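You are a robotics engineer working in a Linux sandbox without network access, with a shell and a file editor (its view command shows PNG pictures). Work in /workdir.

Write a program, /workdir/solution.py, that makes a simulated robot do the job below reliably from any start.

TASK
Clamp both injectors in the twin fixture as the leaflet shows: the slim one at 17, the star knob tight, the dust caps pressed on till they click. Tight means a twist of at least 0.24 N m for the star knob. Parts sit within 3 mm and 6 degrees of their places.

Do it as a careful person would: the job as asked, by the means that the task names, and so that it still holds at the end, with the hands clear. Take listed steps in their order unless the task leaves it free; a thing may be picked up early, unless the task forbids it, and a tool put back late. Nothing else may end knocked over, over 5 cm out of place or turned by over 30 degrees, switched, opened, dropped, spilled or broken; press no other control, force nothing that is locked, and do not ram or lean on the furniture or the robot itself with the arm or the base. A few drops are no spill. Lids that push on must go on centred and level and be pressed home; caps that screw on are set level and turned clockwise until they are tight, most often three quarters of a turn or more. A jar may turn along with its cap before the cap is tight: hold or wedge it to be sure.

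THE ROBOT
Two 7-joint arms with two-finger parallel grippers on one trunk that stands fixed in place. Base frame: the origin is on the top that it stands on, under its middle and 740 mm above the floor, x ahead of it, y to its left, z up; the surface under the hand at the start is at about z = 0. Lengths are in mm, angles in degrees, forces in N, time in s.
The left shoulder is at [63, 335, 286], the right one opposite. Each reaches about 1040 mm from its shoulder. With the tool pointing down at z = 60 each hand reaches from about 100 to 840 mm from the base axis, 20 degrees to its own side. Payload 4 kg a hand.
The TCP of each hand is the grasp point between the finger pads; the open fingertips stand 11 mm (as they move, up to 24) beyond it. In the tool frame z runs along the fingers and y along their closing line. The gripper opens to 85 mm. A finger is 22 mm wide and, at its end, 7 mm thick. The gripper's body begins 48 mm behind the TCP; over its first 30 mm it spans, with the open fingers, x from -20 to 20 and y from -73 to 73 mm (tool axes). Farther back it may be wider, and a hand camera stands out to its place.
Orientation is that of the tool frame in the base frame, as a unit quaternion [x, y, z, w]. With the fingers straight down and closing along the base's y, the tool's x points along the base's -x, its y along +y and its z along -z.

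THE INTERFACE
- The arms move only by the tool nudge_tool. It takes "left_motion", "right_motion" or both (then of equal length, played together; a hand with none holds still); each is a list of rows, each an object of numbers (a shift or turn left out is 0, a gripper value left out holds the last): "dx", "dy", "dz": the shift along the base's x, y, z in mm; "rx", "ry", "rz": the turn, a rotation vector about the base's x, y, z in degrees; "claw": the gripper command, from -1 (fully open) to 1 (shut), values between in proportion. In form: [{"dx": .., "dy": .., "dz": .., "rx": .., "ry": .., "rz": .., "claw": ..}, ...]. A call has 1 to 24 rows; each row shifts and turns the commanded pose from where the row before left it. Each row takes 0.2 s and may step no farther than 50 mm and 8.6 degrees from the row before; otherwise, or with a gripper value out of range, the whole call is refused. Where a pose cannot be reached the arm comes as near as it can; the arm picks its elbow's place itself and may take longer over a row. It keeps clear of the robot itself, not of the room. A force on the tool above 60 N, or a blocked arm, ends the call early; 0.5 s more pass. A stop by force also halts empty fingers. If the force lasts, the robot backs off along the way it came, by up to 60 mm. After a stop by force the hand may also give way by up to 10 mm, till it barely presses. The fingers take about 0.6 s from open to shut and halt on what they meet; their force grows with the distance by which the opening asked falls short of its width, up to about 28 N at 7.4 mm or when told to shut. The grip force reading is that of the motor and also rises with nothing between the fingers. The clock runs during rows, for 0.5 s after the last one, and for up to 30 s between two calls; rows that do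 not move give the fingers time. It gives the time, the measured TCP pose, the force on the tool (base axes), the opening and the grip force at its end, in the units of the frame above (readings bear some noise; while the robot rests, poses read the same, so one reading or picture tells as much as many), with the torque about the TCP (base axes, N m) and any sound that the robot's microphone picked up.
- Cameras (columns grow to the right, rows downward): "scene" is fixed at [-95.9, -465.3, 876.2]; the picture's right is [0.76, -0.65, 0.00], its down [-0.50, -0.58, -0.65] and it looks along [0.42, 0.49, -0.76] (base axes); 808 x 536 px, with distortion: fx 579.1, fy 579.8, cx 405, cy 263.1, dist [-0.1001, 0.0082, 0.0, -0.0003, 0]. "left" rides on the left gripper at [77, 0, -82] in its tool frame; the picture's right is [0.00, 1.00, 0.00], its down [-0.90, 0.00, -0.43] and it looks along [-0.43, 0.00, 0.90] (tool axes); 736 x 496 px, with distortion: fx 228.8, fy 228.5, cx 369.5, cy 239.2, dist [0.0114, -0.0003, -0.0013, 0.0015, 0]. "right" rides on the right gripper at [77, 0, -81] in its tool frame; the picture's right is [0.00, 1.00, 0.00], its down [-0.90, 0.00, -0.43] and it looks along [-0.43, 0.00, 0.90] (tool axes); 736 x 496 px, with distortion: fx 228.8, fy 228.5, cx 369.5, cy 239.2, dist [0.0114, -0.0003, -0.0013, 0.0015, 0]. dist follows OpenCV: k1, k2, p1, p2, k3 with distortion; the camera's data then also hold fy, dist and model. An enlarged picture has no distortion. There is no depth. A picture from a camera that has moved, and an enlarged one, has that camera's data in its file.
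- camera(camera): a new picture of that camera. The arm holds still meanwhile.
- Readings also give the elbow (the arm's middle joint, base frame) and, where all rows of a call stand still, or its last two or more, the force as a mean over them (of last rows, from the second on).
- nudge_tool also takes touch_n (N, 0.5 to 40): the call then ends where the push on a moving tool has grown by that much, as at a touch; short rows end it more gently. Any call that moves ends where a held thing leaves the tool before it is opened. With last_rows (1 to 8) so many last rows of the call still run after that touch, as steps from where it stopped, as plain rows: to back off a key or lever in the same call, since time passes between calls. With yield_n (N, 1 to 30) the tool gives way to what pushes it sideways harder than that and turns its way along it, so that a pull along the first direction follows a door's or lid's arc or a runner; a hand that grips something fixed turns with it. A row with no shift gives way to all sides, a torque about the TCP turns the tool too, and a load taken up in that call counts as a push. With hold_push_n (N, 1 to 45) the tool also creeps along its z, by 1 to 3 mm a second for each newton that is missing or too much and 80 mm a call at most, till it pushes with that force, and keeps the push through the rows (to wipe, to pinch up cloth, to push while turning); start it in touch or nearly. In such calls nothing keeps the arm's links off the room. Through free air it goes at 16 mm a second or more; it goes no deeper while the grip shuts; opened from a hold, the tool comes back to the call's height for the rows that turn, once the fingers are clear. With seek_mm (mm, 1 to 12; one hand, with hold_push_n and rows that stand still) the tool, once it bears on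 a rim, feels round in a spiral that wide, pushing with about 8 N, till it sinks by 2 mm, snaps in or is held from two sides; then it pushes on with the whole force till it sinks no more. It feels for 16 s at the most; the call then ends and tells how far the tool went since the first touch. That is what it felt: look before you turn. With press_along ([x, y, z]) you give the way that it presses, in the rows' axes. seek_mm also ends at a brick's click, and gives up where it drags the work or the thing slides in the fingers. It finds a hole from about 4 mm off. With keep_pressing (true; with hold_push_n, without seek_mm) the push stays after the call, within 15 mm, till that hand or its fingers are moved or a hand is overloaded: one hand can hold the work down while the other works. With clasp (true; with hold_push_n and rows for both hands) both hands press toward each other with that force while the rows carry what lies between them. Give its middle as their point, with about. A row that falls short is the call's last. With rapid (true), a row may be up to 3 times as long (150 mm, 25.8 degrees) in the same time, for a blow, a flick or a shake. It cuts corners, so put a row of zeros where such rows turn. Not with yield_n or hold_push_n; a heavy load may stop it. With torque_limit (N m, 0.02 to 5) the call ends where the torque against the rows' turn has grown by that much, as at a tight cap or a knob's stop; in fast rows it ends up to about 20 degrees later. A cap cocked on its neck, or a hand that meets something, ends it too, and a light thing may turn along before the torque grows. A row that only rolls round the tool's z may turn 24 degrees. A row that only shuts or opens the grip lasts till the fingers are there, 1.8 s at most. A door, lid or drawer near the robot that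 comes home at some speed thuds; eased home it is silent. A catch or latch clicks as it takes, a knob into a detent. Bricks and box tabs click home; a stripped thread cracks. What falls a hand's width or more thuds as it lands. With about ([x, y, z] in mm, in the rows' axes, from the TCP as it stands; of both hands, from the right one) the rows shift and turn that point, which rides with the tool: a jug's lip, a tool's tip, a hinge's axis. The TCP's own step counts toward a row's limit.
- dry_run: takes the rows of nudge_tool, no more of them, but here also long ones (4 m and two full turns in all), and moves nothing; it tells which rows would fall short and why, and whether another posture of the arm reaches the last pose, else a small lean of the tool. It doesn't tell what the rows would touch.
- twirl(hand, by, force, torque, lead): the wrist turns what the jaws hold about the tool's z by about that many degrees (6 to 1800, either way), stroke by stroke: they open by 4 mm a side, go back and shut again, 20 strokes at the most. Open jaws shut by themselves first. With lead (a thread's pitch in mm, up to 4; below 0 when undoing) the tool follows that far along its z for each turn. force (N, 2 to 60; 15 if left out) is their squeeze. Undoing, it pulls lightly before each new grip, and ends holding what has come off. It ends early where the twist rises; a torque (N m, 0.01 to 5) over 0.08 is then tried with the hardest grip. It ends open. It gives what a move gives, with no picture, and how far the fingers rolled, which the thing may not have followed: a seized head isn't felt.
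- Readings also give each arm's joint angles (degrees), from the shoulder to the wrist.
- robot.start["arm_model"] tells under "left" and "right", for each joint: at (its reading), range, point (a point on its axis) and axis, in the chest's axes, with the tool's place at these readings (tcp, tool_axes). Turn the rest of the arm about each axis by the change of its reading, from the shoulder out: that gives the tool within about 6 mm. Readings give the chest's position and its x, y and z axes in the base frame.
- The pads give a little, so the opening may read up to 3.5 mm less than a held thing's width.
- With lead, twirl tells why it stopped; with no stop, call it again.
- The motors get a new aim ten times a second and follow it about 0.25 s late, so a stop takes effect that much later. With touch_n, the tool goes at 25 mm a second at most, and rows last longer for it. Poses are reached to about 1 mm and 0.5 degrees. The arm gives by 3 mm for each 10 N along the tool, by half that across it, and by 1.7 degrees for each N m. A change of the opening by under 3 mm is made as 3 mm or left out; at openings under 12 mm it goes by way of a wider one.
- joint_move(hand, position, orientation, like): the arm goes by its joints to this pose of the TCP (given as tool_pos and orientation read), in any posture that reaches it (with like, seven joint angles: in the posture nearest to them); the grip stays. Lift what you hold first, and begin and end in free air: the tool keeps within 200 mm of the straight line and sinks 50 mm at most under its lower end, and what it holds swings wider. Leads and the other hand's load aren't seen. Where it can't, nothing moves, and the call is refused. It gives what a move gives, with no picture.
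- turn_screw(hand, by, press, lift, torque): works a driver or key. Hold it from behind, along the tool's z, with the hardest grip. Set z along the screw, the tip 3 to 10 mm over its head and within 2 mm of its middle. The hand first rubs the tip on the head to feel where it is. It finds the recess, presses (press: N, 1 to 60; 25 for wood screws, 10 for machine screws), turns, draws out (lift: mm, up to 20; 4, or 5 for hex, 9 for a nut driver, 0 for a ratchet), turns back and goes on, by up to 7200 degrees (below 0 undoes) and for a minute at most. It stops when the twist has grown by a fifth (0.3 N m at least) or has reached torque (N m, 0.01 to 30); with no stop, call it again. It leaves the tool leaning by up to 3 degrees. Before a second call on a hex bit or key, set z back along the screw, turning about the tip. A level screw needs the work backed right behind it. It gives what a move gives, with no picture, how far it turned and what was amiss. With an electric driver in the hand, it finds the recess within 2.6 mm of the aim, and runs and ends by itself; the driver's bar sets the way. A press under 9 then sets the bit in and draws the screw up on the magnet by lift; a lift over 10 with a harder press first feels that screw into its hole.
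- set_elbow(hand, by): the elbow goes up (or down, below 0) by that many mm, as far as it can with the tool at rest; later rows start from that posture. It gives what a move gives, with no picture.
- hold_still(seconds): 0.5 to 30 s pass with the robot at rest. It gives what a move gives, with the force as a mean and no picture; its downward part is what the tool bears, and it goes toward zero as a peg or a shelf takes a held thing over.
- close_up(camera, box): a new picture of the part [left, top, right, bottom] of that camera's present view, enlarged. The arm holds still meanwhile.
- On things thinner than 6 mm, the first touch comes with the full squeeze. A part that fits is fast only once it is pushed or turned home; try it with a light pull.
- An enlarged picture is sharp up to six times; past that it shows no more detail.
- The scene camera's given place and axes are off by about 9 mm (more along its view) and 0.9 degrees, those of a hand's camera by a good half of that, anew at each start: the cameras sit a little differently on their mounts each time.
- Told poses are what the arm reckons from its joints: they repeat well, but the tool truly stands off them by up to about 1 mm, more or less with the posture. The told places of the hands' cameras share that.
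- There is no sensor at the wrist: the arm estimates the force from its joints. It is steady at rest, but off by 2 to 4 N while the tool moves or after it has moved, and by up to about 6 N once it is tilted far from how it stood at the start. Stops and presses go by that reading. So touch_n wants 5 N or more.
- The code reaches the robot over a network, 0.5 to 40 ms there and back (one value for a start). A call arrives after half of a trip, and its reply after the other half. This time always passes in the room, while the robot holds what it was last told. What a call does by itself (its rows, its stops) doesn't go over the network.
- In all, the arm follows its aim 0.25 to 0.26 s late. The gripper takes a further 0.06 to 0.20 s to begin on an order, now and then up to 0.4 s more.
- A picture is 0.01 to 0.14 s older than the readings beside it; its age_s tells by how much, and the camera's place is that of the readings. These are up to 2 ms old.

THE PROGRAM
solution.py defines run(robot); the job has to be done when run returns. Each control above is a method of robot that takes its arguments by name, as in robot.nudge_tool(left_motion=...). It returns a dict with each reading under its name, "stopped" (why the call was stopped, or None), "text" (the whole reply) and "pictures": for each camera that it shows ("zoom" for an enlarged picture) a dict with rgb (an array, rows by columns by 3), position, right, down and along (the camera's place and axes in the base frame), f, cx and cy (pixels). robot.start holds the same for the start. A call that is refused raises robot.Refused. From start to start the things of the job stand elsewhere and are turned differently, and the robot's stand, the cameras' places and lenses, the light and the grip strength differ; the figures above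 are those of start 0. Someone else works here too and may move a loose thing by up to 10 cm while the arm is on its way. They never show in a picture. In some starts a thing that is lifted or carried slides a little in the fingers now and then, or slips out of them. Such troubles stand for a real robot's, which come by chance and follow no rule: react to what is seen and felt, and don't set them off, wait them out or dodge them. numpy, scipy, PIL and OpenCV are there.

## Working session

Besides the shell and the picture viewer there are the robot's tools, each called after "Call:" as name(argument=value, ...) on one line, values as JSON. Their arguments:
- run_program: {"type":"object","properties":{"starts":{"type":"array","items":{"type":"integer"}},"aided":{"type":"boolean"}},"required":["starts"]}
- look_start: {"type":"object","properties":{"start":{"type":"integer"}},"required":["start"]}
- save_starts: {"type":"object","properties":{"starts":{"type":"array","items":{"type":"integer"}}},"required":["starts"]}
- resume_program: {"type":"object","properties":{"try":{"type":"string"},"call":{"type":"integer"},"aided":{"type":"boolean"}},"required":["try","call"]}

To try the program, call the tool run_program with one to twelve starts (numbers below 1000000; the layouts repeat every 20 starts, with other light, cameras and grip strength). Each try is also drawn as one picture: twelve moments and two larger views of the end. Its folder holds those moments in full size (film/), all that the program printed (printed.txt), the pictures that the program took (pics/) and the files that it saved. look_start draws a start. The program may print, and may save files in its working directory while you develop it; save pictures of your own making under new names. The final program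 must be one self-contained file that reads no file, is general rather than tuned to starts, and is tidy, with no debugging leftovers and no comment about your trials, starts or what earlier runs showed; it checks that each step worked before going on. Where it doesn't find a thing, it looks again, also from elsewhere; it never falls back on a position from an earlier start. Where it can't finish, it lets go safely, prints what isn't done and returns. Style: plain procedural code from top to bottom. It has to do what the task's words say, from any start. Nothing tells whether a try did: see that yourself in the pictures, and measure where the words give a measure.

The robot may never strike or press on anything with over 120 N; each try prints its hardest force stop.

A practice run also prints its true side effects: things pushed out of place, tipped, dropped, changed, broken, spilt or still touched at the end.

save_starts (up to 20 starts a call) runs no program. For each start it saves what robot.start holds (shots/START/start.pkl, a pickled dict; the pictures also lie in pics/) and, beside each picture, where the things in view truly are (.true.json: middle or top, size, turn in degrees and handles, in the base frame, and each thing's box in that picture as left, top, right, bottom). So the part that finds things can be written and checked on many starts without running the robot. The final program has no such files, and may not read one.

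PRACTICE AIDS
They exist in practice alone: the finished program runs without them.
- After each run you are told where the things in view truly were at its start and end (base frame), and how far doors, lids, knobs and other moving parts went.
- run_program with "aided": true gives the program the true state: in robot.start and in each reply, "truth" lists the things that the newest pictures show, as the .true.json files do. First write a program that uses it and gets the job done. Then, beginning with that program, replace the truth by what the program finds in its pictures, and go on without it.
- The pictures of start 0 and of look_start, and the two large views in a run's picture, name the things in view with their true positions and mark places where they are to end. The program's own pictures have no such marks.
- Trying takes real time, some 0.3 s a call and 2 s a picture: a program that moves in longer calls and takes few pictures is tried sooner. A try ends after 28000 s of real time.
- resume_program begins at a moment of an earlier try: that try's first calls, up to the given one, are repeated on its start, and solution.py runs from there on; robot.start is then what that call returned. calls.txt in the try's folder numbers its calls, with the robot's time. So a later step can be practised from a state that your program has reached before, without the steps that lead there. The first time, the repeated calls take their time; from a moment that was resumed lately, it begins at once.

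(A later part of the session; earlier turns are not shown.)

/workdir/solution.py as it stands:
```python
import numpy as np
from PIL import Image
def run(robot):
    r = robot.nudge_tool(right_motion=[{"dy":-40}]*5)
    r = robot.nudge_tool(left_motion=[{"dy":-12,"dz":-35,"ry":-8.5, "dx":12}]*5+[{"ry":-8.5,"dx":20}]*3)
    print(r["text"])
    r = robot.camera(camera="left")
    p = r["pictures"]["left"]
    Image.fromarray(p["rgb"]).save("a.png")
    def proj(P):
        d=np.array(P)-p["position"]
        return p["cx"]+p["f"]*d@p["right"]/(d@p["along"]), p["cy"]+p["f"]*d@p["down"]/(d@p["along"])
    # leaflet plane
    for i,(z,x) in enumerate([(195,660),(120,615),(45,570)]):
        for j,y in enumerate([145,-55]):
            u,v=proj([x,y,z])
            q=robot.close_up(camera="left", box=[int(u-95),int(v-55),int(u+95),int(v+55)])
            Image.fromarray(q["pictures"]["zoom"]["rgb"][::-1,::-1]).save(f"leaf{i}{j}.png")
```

View /workdir/pics/leaf.png

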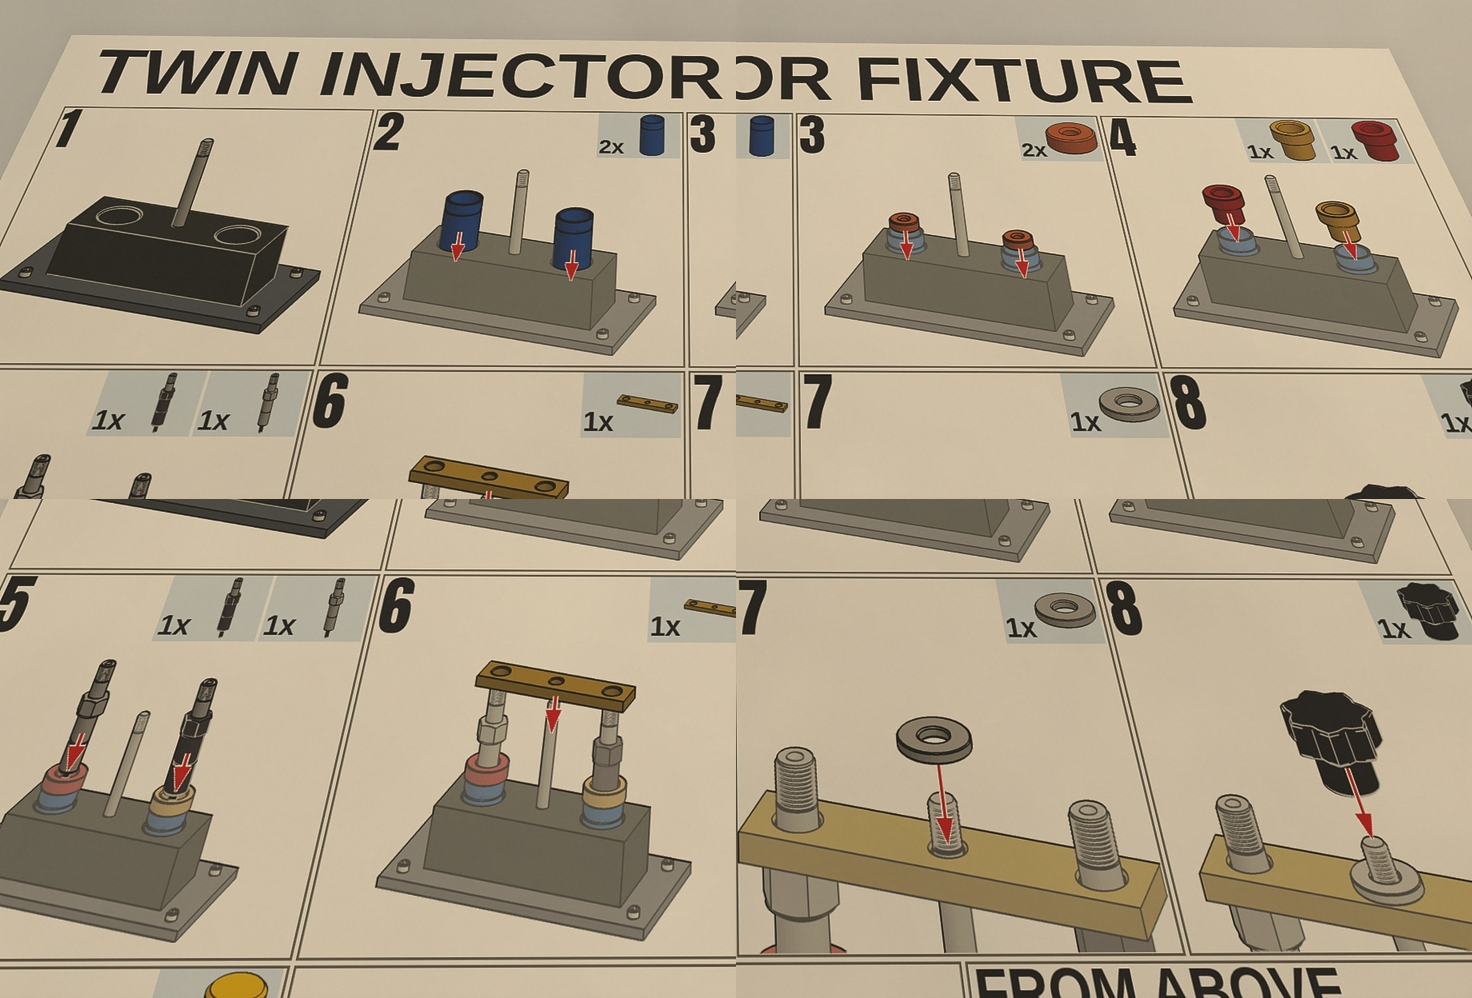

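```bash
cd /workdir; python3 -c "
import pickle, json
from PIL import Image
import numpy as np
for part,(a,b) in enumerate([(0,10),(10,20)]):
    o=Image.new('RGB',(4*500,3*332))
    for k,i in enumerate(range(a,b)):
        s=pickle.load(open(f'shots/{i}/start.pkl','rb'))
        o.paste(Image.fromarray(s['pictures']['scene']['rgb']).resize((500,332)),((k%4)*500,(k//4)*332))
    o.save(f'pics/scenes{part}.png')
for i in range(20):
    s=pickle.load(open(f'shots/{i}/start.pkl','rb'))
    th={}
    for c in ['scene','left','right']:
        for t in json.load(open(f'shots/{i}/pics/000_{c}.true.json'))['things']:
            th[(t['name'],tuple(t['centre']))]=t
    print(i,s['left_tool_pos'],s['right_tool_pos'],s['pictures']['scene']['position'],s['chest position'])
    print('    ','; '.join(f\"{k[0].split()[0][:5]}{k[0].split()[-1][:4]} {int(k[1][0])},{int(k[1][1])},{int(k[1][2])}\"+(f\"@{int(t['yaw'])}\" if k[0].split()[-1] in ('bridge','perch','leaflet','injector') else '') for k,t in sorted(th.items())))
"
```

```text
0 [361.0, 105.2, 423.4] [403.5, -220.8, 343.0] [ -95.9 -465.3  876.2] [0.1, -0.1, 285.9]
     clampbrid 462,-222,18@-79; clamprest 462,-222,7; clampwash 361,-135,14; injecleaf 624,45,133@-89; inletcap 293,-279,8; inletcap 319,-210,8; narroslee 171,-96,16; nozzlring 200,387,5; nozzlring 416,148,5; sliminje 301,367,64@-80; spraycham 438,-52,30; spraycham 446,49,30; starknob 378,-209,15; thickinje 313,300,64@-80; washeperc 361,-135,6@-87; wideslee 235,-213,16
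1 [343.5, 153.6, 419.1] [355.0, -125.1, 429.1] [-168.7 1173.6  872.5] [-0.1, 0.1, 285.9]
     clampbrid 468,-56,18@-98; clamprest 468,-56,7; clampwash 394,-36,14; injecleaf 628,153,133@-90; inletcap 224,-119,8; inletcap 333,-113,8; narroslee 210,254,16; nozzlring 196,559,5; nozzlring 411,239,5; sliminje 383,460,64@-68; spraycham 481,71,30; spraycham 493,368,30; starknob 364,-167,15; thickinje 408,397,64@-68; washeperc 394,-36,6@-102; wideslee 216,-254,16
2 [351.7, 296.1, 406.3] [453.0, -78.1, 388.0] [ -52.4 -399.7  877.3] [-0.1, 0.0, 285.9]
     clampbrid 385,-113,18@-98; clamprest 385,-113,7; clampwash 277,-69,14; injecleaf 579,95,133@-90; injecrack 392,339,26; inletcap 201,-234,8; inletcap 239,-199,8; narroslee 199,-57,16; nozzlring 152,174,5; nozzlring 421,124,5; sliminje 400,374,64@-103; spraycham 120,455,30; spraycham 354,489,30; starknob 370,-236,15; thickinje 385,307,64@-103; wideslee 396,41,16
3 [364.9, 92.0, 402.6] [405.9, -216.1, 391.4] [  84.3 -179.3 1126.2] [0.1, 0.1, 285.8]
     clampbrid 463,-258,18@-96; clamprest 463,-258,7; clampwash 386,-203,14; injecleaf 600,79,133@-82; inletcap 174,-431,8; inletcap 204,-263,8; narroslee 105,68,16; nozzlring 376,419,5; nozzlring 418,316,5; sliminje 310,329,64@-120; spraycham 205,27,30; spraycham 314,163,30; starknob 336,-324,15; thickinje 276,270,64@-120; washeperc 386,-203,6@-69; wideslee 421,-132,16
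4 [494.7, 384.4, 341.3] [457.3, -48.1, 362.8] [-354.  -426.9  670. ] [0.2, -0.1, 285.8]
     clampbrid 450,-34,18@-95; clamprest 450,-34,7; clampwash 336,34,14; injecleaf 607,229,133@-88; injecrack 330,448,26; inletcap 276,-15,8; inletcap 433,-144,8; narroslee 125,169,16; nozzlring 258,340,5; nozzlring 355,552,5; sliminje 328,484,64@-86; spraycham 151,369,30; spraycham 450,82,30; starknob 323,-97,15; thickinje 332,416,64@-86; wideslee 87,2,16
5 [422.0, 183.3, 370.4] [349.3, -142.0, 383.9] [ -158.3 -1044.3   798.1] [0.1, -0.0, 285.9]
     clampbrid 438,-225,18@-100; clampwash 243,-114,14; injecleaf 618,-12,133@-92; injecrack 429,252,26; inletcap 178,-408,8; inletcap 181,-217,8; narroslee 460,59,16; nozzlring 160,58,5; nozzlring 453,117,5; sliminje 437,287,64@-104; spraycham 216,207,30; spraycham 338,164,30; starknob 290,-294,15; thickinje 421,221,64@-104; washeperc 243,-114,6@-96; wideslee 438,-71,16
6 [421.7, 343.0, 399.5] [458.0, -39.6, 401.4] [125.  628.5 898.4] [0.1, 0.1, 285.7]
     clampbrid 415,-110,18@-93; clamprest 415,-110,7; clampwash 447,46,14; injecleaf 629,145,133@-90; injecrack 485,312,26; inletcap 242,-278,8; inletcap 284,-152,8; narroslee 500,-188,16; nozzlring 225,431,5; nozzlring 307,329,5; sliminje 489,348,64@-96; spraycham 226,90,30; spraycham 302,411,30; starknob 243,-35,15; thickinje 482,280,64@-96; wideslee 215,-100,16
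7 [481.7, 251.6, 331.6] [431.6, -158.0, 335.2] [ -27.7   20.3 1052.9] [0.0, 0.1, 285.8]
     clampbrid 462,-161,18@-73; clamprest 462,-161,7; clampwash 468,25,14; injecleaf 622,77,133@-91; injecrack 372,358,26; inletcap 203,-206,8; inletcap 345,-265,8; narroslee 481,133,16; nozzlring 169,191,5; nozzlring 274,394,5; sliminje 373,393,64@-92; spraycham 230,-12,30; spraycham 393,238,30; starknob 299,-195,15; thickinje 371,326,64@-92; wideslee 230,-102,16
8 [455.9, 59.3, 364.9] [344.4, -305.0, 412.8] [ -47.9 -286.2 1031.8] [0.1, 0.1, 285.7]
     clampbrid 413,-238,18@-73; clamprest 413,-238,7; clampwash 278,-185,14; injecleaf 579,45,133@-90; injecrack 405,215,26; inletcap 108,-397,8; inletcap 242,-326,8; narroslee 177,66,16; nozzlring 185,211,5; nozzlring 219,267,5; sliminje 391,247,64@-68; spraycham 146,-52,30; spraycham 413,-9,30; starknob 284,-247,15; thickinje 417,185,64@-68; wideslee 190,-195,16
9 [538.5, -76.6, 310.5] [330.9, -318.8, 433.4] [-266.6 -547.1  911.6] [-0.0, -0.1, 285.9]
     clampbrid 398,-196,18@-79; clamprest 398,-196,7; clampwash 310,-251,14; injecleaf 562,-104,133@-90; injecrack 324,142,26; inletcap 156,-472,8; inletcap 241,-403,8; narroslee 77,-431,16; nozzlring 226,129,5; nozzlring 436,249,5; sliminje 325,177,64@-91; spraycham 163,-35,30; spraycham 422,17,30; starknob 296,-321,15; thickinje 323,109,64@-91; wideslee 79,-246,16
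10 [458.4, 34.5, 377.7] [462.5, -406.0, 375.4] [ -30.1   26.6 1116.1] [-0.1, 0.0, 285.8]
     clampbrid 465,-291,18@-109; clamprest 465,-291,7; clampwash 236,-205,14; drivepin 425,-597,26; injecleaf 572,41,133@-89; inletcap 308,-367,8; inletcap 375,-344,8; narroslee 145,-39,16; nozzlring 262,90,5; nozzlring 414,81,5; sliminje 289,278,64@-64; spraycham 126,-95,30; spraycham 355,143,30; starknob 319,-251,15; thickinje 318,217,64@-64; wideslee 227,-94,16
11 [393.2, 425.5, 345.0] [375.7, 0.3, 310.5] [-210.  -389.4  684.2] [-0.1, 0.1, 285.8]
     clampbrid 449,-102,18@-91; clamprest 449,-102,7; clampwash 442,27,14; injecrack 405,442,26; inletcap 193,-198,8; inletcap 208,-158,8; narroslee 145,-10,16; nozzlring 394,617,5; nozzlring 549,466,5; sliminje 403,477,64@-87; spraycham 158,291,30; spraycham 480,317,30; starknob 199,-17,15; thickinje 407,410,64@-87; washeperc 442,27,6@-95; wideslee 484,104,16
12 [367.4, 77.1, 436.0] [314.3, -207.3, 400.2] [ -111.8 -1020.    939.2] [0.2, 0.1, 285.9]
     clampbrid 469,-300,18@-83; clamprest 469,-300,7; clampwash 377,-155,14; injecleaf 591,73,133@-82; inletcap 219,-400,8; inletcap 282,-444,8; narroslee 403,27,16; nozzlring 198,37,5; nozzlring 283,343,5; sliminje 399,286,64@-88; spraycham 115,131,30; spraycham 315,184,30; starknob 190,-217,15; thickinje 401,218,64@-88; washeperc 377,-155,6@-88; wideslee 194,-329,16
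13 [303.0, 222.8, 401.9] [369.7, -69.9, 361.9] [ -90.4 -370.9  871.2] [0.1, 0.0, 285.9]
     clampbrid 429,-141,18@-85; clamprest 429,-141,7; clampwash 325,-30,14; injecrack 452,333,26; inletcap 149,-189,8; inletcap 251,-159,8; narroslee 321,292,16; nozzlring 199,258,5; nozzlring 221,406,5; sliminje 444,367,64@-76; spraycham 460,103,30; spraycham 465,172,30; starknob 222,-25,15; thickinje 460,301,64@-76; washeperc 325,-30,6@-60; wideslee 213,69,16
14 [384.0, 253.5, 374.5] [453.8, -74.6, 383.3] [ 110.9 -725.1  664.3] [0.1, -0.1, 285.8]
     clampbrid 474,-139,18@-88; clamprest 474,-139,7; clampwash 260,-128,14; injecleaf 629,45,133@-90; injecrack 364,287,26; inletcap 232,-343,8; inletcap 385,-280,8; narroslee 185,11,16; nozzlring 279,284,5; nozzlring 452,123,5; sliminje 346,318,64@-61; spraycham 289,474,30; spraycham 473,70,30; starknob 361,-211,15; thickinje 380,259,64@-61; wideslee 159,-164,16
15 [454.5, 70.5, 368.1] [476.6, -261.7, 350.1] [-171.4 -592.3 1291. ] [-0.1, -0.1, 285.8]
     clampbrid 380,-187,18@-86; clamprest 380,-187,7; clampwash 132,-21,14; injecleaf 520,167,133@-88; injecrack 338,233,26; inletcap 114,-106,8; inletcap 160,-166,8; narroslee 137,158,16; nozzlring 175,383,5; nozzlring 211,256,5; sliminje 323,265,64@-65; spraycham 187,517,30; spraycham 357,-30,30; starknob 211,-213,15; thickinje 352,203,64@-65; wideslee 182,-371,16
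16 [322.8, 192.3, 380.7] [353.9, -128.5, 396.0] [-263.7 -417.2  843.4] [-0.1, -0.1, 285.8]
     clampbrid 389,-182,18@-93; clamprest 389,-182,7; clampwash 155,-49,14; injecleaf 528,126,133@-91; injecrack 234,325,26; inletcap 54,-228,8; inletcap 287,-288,8; narroslee 374,144,16; nozzlring -10,256,5; nozzlring 224,515,5; sliminje 228,360,64@-79; spraycham 326,28,30; spraycham 359,267,30; starknob 196,-241,15; thickinje 241,293,64@-79; wideslee 328,-66,16
17 [336.9, 167.5, 422.9] [357.0, -118.3, 361.4] [ 91.5 564.3 919.2] [0.1, 0.1, 285.7]
     clampbrid 437,-35,18@-82; clamprest 437,-35,7; clampwash 250,-69,14; injecrack 464,281,26; inletcap 248,-178,8; inletcap 453,-178,8; narroslee 183,-140,16; nozzlring 222,325,5; nozzlring 321,418,5; sliminje 478,314,64@-113; spraycham 205,39,30; spraycham 371,243,30; starknob 389,-157,15; thickinje 451,251,64@-113; washeperc 250,-69,6@-113; wideslee 323,-306,16
18 [474.2, 265.4, 346.2] [367.7, -78.7, 368.0] [-295.6 -420.2  781.8] [0.0, -0.3, 285.8]
     clampbrid 479,-193,18@-90; clampwash 225,-71,14; injecleaf 593,129,133@-90; injecrack 368,306,26; inletcap 112,-255,8; inletcap 308,-160,8; narroslee 316,200,16; nozzlring 230,242,5; nozzlring 388,197,5; sliminje 366,341,64@-88; spraycham 257,340,30; spraycham 428,458,30; starknob 298,-217,15; thickinje 369,273,64@-88; washeperc 225,-71,6@-123; wideslee 441,-49,16
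19 [339.8, 161.5, 382.0] [357.3, -118.3, 416.1] [-202.2 -415.3  906.8] [0.2, -0.1, 285.8]
     clampbrid 463,-190,18@-98; clampwash 358,-69,14; injecleaf 628,132,133@-90; injecrack 396,332,26; inletcap 90,-251,8; inletcap 386,-210,8; narroslee 163,-96,16; nozzlring 161,233,5; nozzlring 233,142,5; sliminje 388,366,64@-78; spraycham 287,435,30; spraycham 435,183,30; starknob 306,-148,15; thickinje 402,300,64@-78; washeperc 358,-69,6@-110; wideslee 115,-163,16
```

View /workdir/pics/scenes0.png

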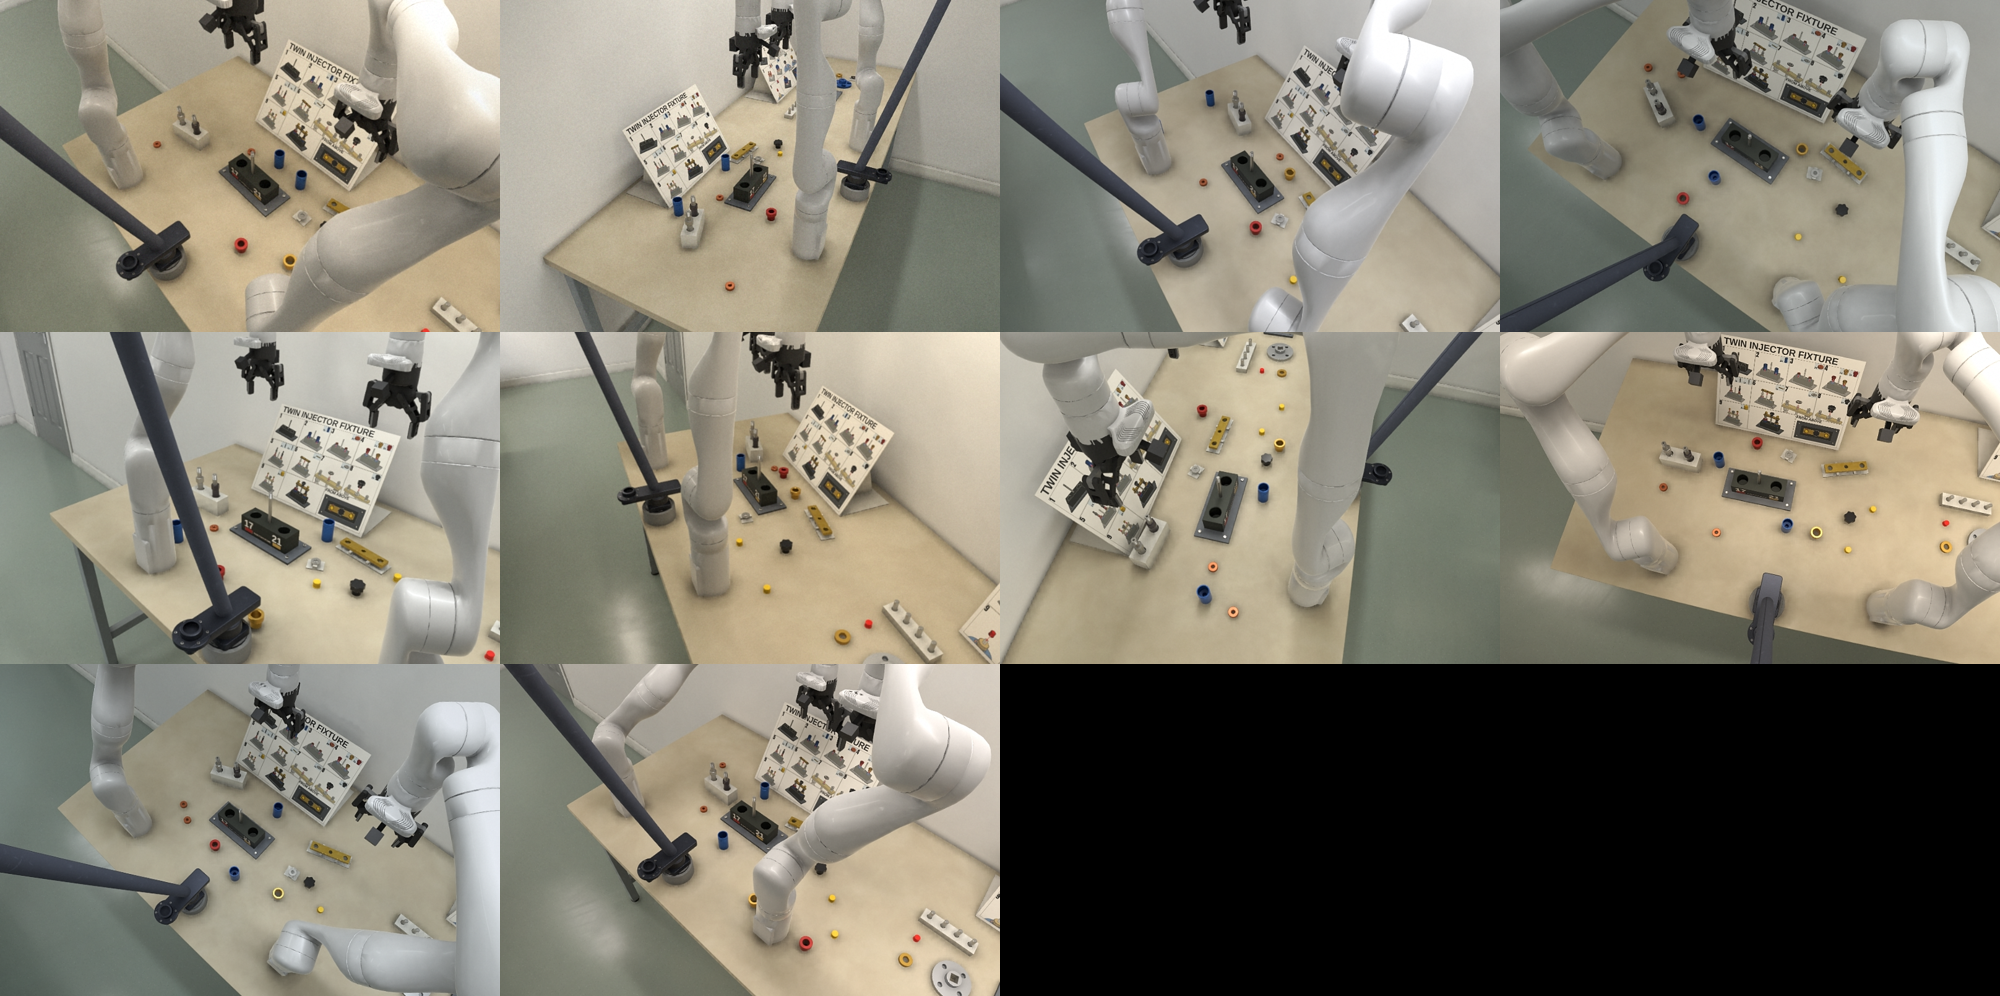

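View /workdir/pics/scenes1.png

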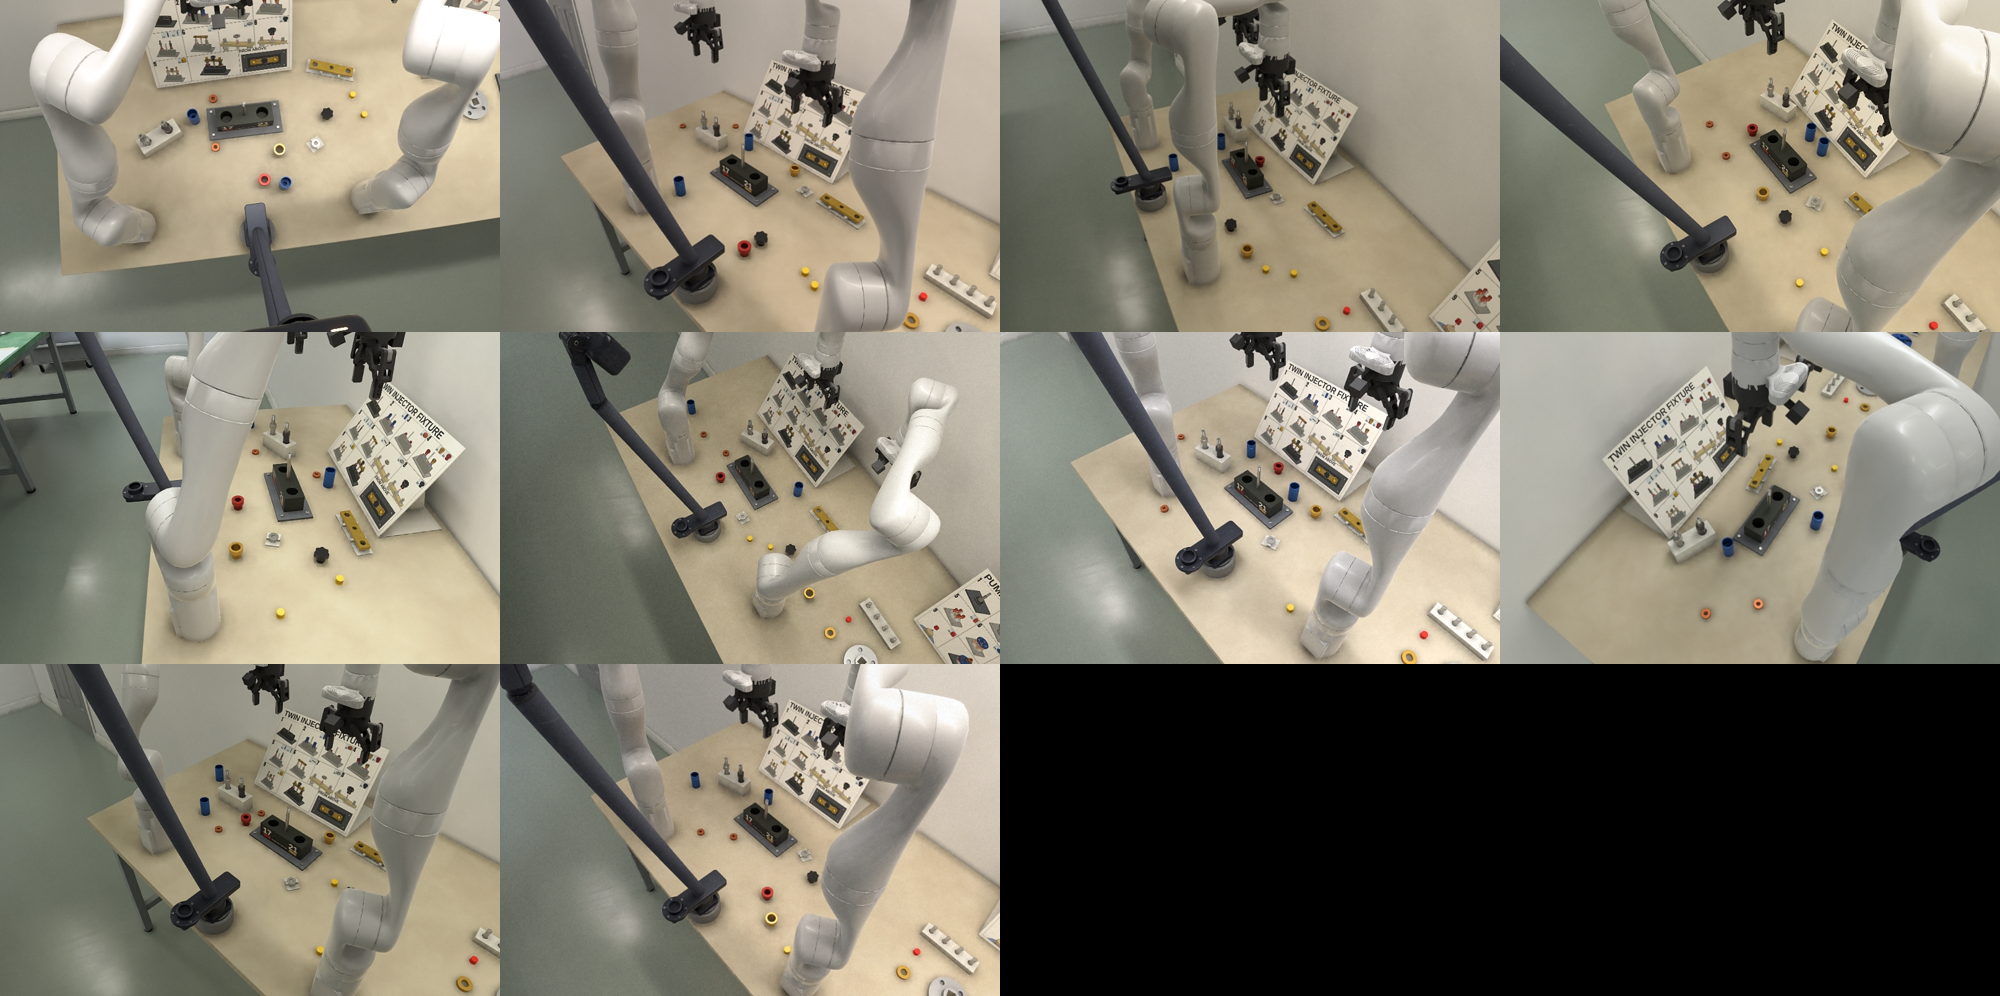

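```bash
mkdir -p /workdir/dev; cd /workdir; cat > dev/explib.py <<'EOF'
import numpy as np, cv2, pickle, math
from PIL import Image
from scipy.spatial.transform import Rotation as Rot
S = {}
DOWN = np.diag([-1.,1.,-1.])
def ori(yaw, pitch=0., roll=0.):
    return Rot.from_euler('ZYX',[yaw,pitch,roll],degrees=True).as_matrix()@DOWN
def init(robot):
    S['robot']=robot; S['r']=robot.start
    for h in ('left','right'):
        S[h]=[np.array(robot.start[h+'_tool_pos']), Rot.from_quat(robot.start[h+'_orientation']).as_matrix()]
def pose(h):
    r=S['r']; return np.array(r[h+'_tool_pos']), Rot.from_quat(r[h+'_orientation']).as_matrix()
def rows_to(h,p,R=None,step=45,astep=8,claw=None):
    p0,R0=pose(h)
    if R is None: R=R0
    d=np.array(p,float)-p0; rv=Rot.from_matrix(R@R0.T).as_rotvec(degrees=True)
    n=max(1,int(np.ceil(np.linalg.norm(d)/step)),int(np.ceil(np.linalg.norm(rv)/astep)))
    row=dict(zip(('dx','dy','dz','rx','ry','rz'),map(float,np.r_[d,rv]/n)))
    if claw is not None: row['claw']=claw
    return [dict(row) for _ in range(n)]
def move(h,p,R=None,step=45,claw=None,**kw):
    rows=rows_to(h,p,R,step,claw=claw)
    while rows:
        S['r']=r=S['robot'].nudge_tool(**{h+'_motion':rows[:24]},**kw); rows=rows[24:]
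        if r['stopped']: print('STOP',r['stopped']); break
    return r
def show(h,tag=''):
    r=S['r']; print(tag,r['clock'],r[h+'_tool_pos'],r[h+'_orientation'],'F',r[h+'_contact_force'],'M',r[h+'_moment'],'w',r[h+'_width'],r[h+'_grasp_force'],r['stopped'],{k:v for k,v in r.items() if 'sound' in k or 'hear' in k})
def campose(h):
    p,R=pose(h)
    return p+R@[77,0,-82], R@np.array([[0,1,0],[-.902,0,-.431],[-.431,0,.902]]).T
def zoom(h,P,half,name=None):
    c,A=campose(h); d=A.T@(np.array(P,float)-c)
    k=S['robot'].start['pictures'][h]
    u=k['cx']+k['f']*d[0]/d[2]; v=k['cy']+k['f']*d[1]/d[2]
    hw=max(half*k['f']/d[2],41); hh=hw; hw=hw*736/496
    box=[int(max(0,u-hw)),int(max(0,v-hh)),int(min(736,u+hw)),int(min(496,v+hh))]
    q=S['robot'].close_up(camera=h,box=box)
    if name:
        pickle.dump(q,open(name+'.pkl','wb'))
        Image.fromarray(q['pictures']['zoom']['rgb'][::-1,::-1]).save(name+'.png')
    return q
def snap(h,name=None):
    q=S['robot'].camera(camera=h)
    if name:
        pickle.dump(q,open(name+'.pkl','wb'))
    return q
EOF
cat dev/explib.py > solution.py; cat >> solution.py <<'EOF'
def run(robot):
    init(robot)
    move('right',[400,-420,340])
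    move('left',[330,10,260],ori(0)); show('left')
    snap('left','fix_top')
    zoom('left',[330,10,50],110,'z_fix_top')
    move('left',[250,10,200],ori(0,-20)); show('left')
    zoom('left',[330,10,80],100,'z_fix_front')
    move('left',[400,0,170],ori(0,0)); show('left')
    zoom('left',[446,49,30],45,'z_chamber')
    zoom('left',[416,148,5],25,'z_ring')
    move('left',[446+77,49,230],ori(0,0)); show('left')
    move('left',[330,300,250],ori(0,0)); show('left')
    move('left',[290,200,200],ori(60,-25)); show('left')
    zoom('left',[307,333,70],80,'z_inj')
    move('left',[330,150,250],ori(0,0)); show('left')
    move('left',[420,330,230],ori(0,0)); show('left')
    zoom('left',[307,333,90],60,'z_inj2')
    move('right',[330,-200,120],ori(0,0)); show('right')
    zoom('right',[378,-209,15],25,'z_knob')
    zoom('right',[361,-135,14],30,'z_washer')
    zoom('right',[462,-222,18],55,'z_bridge')
    zoom('right',[319,-210,8],20,'z_cap')
    zoom('right',[235,-213,16],25,'z_wide')
    move('right',[330,-100,150],ori(0,0)); show('right')
    zoom('right',[171,-96,16],25,'z_narrow')
    zoom('right',[235,-213,16],25,'z_wide2')
    print(S['r']['text'])
EOF
```

```text
(no output)
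```

Call:
run_program(starts=[0], aided=true)

```text
start 0: the program ran to its end; ended at 26 s after 25 calls; force stops 0; side effects: none; picture: runs/004_start0/film.png
truly, at the start (base frame, mm): spray chamber middle [438.0, -52.0, 30.0], turned -85.0 degrees; nozzle seat ring middle [200.0, 387.0, 5.0], turned 33.0 degrees; narrow clamping sleeve middle [171.0, -96.0, 16.0], turned 132.0 degrees; slim injector middle [301.0, 367.0, 64.0], turned -80.0 degrees; spray chamber middle [446.0, 49.0, 30.0], turned -136.0 degrees; nozzle seat ring middle [416.0, 148.0, 5.0], turned 167.0 degrees; wide clamping sleeve middle [235.0, -213.0, 16.0], turned -107.0 degrees; thick injector middle [313.0, 300.0, 64.0], turned -80.0 degrees; clamp bridge middle [462.0, -222.0, 18.0], turned -79.0 degrees; clamp washer middle [361.0, -135.0, 14.0], turned -87.0 degrees; inlet dust cap middle [293.0, -279.0, 8.0], turned -136.0 degrees; inlet dust cap middle [319.0, -210.0, 8.0], turned -126.0 degrees; star knob middle [378.0, -209.0, 15.0], turned 141.0 degrees; clamp rest middle [462.0, -222.0, 7.0], turned -79.0 degrees; washer perch middle [361.0, -135.0, 6.0], turned -87.0 degrees; injector fixture leaflet middle [624.0, 45.0, 133.0], turned -89.0 degrees
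truly, at the end (base frame, mm): spray chamber middle [438.0, -52.0, 30.0], turned -85.0 degrees; nozzle seat ring middle [200.0, 387.0, 5.0], turned 33.0 degrees; narrow clamping sleeve middle [171.0, -96.0, 16.0], turned 132.0 degrees; slim injector middle [301.0, 367.0, 64.0], turned -80.0 degrees; spray chamber middle [446.0, 49.0, 30.0], turned -136.0 degrees; nozzle seat ring middle [416.0, 148.0, 5.0], turned 167.0 degrees; wide clamping sleeve middle [235.0, -213.0, 16.0], turned -107.0 degrees; thick injector middle [313.0, 300.0, 64.0], turned -80.0 degrees; clamp bridge middle [462.0, -222.0, 18.0], turned -79.0 degrees; clamp washer middle [361.0, -135.0, 14.0], turned -87.0 degrees; inlet dust cap middle [293.0, -279.0, 8.0], turned -136.0 degrees; inlet dust cap middle [319.0, -210.0, 8.0], turned -126.0 degrees; star knob middle [378.0, -209.0, 15.0], turned 141.0 degrees; washer perch middle [361.0, -135.0, 6.0], turned -87.0 degrees; clamp rest middle [462.0, -222.0, 7.0], turned -79.0 degrees; injector rack middle [307.0, 332.0, 26.0], turned -80.0 degrees
 3.8 [329.4, 9.8, 259.6] [0.0, 1.0, 0.001, 0.0] F [1.2, 0.7, 2.1] M [0.1, 0.24, -0.12] w 85.2 0.1 None {}
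 5.4 [250.9, 10.0, 200.2] [0.002, 0.985, -0.002, 0.174] F [2.6, 0.4, 1.5] M [0.14, 0.52, -0.17] w 85.2 0.1 None {}
 7.1 [399.9, 0.8, 170.1] [-0.002, 1.0, 0.001, -0.001] F [-0.8, 0.1, 2.3] M [0.11, 0.1, -0.09] w 85.2 0.0 None {}
 8.9 [522.6, 49.3, 230.0] [-0.001, 1.0, 0.0, -0.003] F [1.3, 0.6, 1.5] M [0.11, 0.21, -0.06] w 85.2 0.1 None {}
 11.8 [330.9, 298.9, 250.3] [0.0, 1.0, -0.002, 0.003] F [0.1, 0.1, 2.2] M [0.25, 0.1, 0.04] w 85.2 0.0 None {}
 14.7 [290.3, 199.9, 199.6] [-0.486, 0.846, 0.113, 0.188] F [0.5, 0.9, 2.7] M [-0.05, 0.05, -0.15] w 85.2 0.0 None {}
 17.9 [329.1, 151.1, 249.9] [-0.002, 1.0, -0.002, -0.003] F [0.9, 0.5, -0.4] M [0.25, 0.25, -0.1] w 85.2 0.1 None {}
 20.2 [419.9, 328.5, 230.5] [-0.001, 1.0, 0.002, 0.0] F [0.0, 0.0, 0.1] M [0.22, 0.18, -0.01] w 85.2 0.1 None {}
 23.3 [329.6, -200.7, 120.1] [0.0, 1.0, 0.001, 0.001] F [0.2, 0.9, -0.5] M [-0.09, 0.2, -0.16] w 85.2 0.1 None {}
 25.8 [329.4, -99.8, 149.8] [0.0, 1.0, 0.0, 0.001] F [-0.3, -2.1, -0.3] M [0.42, 0.05, -0.17] w 85.2 0.0 None {}
clock: 25.8
left_tool_pos: [419.9, 328.6, 230.7]
left_orientation: [0.0, 1.0, 0.002, 0.0]
left_contact_force: [-0.3, 0.2, 0.4]
left_moment: [0.23, 0.09, -0.01]
left_width: 85.2
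left_grasp_force: 0.1
left_joint angles: [-20.1, 13.8, -24.8, 107.3, 6.8, 60.4, 172.5]
left_elbow: [150.1, 369.2, 695.0]
right_tool_pos: [329.4, -99.8, 149.8]
right_orientation: [0.0, 1.0, 0.0, 0.001]
right_contact_force: [-0.3, -2.1, -0.3]
right_moment: [0.42, 0.05, -0.17]
right_width: 85.2
right_grasp_force: 0.0
right_joint angles: [-3.3, 32.9, -62.3, 115.7, 36.7, 53.8, 101.5]
right_elbow: [283.0, -351.9, 641.9]
right joints allow a turn about the tool's z of: [360.0, -110.0]
chest position: [0.1, -0.1, 285.9]
chest axes: [[1.0, 0.0, 0.0], [0.0, 1.0, 0.0], [0.0, 0.0, 1.0]]
```

```bash
cd /workdir; cat > dev/mont.py <<'EOF'
import sys
from PIL import Image, ImageDraw
out=sys.argv[1]; cols=int(sys.argv[2]); w=int(sys.argv[3]); fs=sys.argv[4:]
ims=[Image.open(f).convert('RGB') for f in fs]
ims=[im.resize((w,int(im.size[1]*w/im.size[0])),Image.LANCZOS) for im in ims]
h=max(i.size[1] for i in ims)
o=Image.new('RGB',(cols*w,h*((len(ims)+cols-1)//cols)))
for k,im in enumerate(ims):
    ImageDraw.Draw(im).text((3,3),fs[k].split('/')[-1],fill=(255,0,255))
    o.paste(im,((k%cols)*w,(k//cols)*h))
o.save(out)
EOF
cd runs/004_start0; python3 ../../dev/mont.py ../../pics/m1.png 2 736 z_fix_top.png z_fix_front.png z_inj.png z_inj2.png;  python3 ../../dev/mont.py ../../pics/m2.png 3 500 z_chamber.png z_ring.png z_knob.png z_washer.png z_bridge.png z_cap.png z_wide.png z_narrow.png z_wide2.png
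```

```text
(no output)
```

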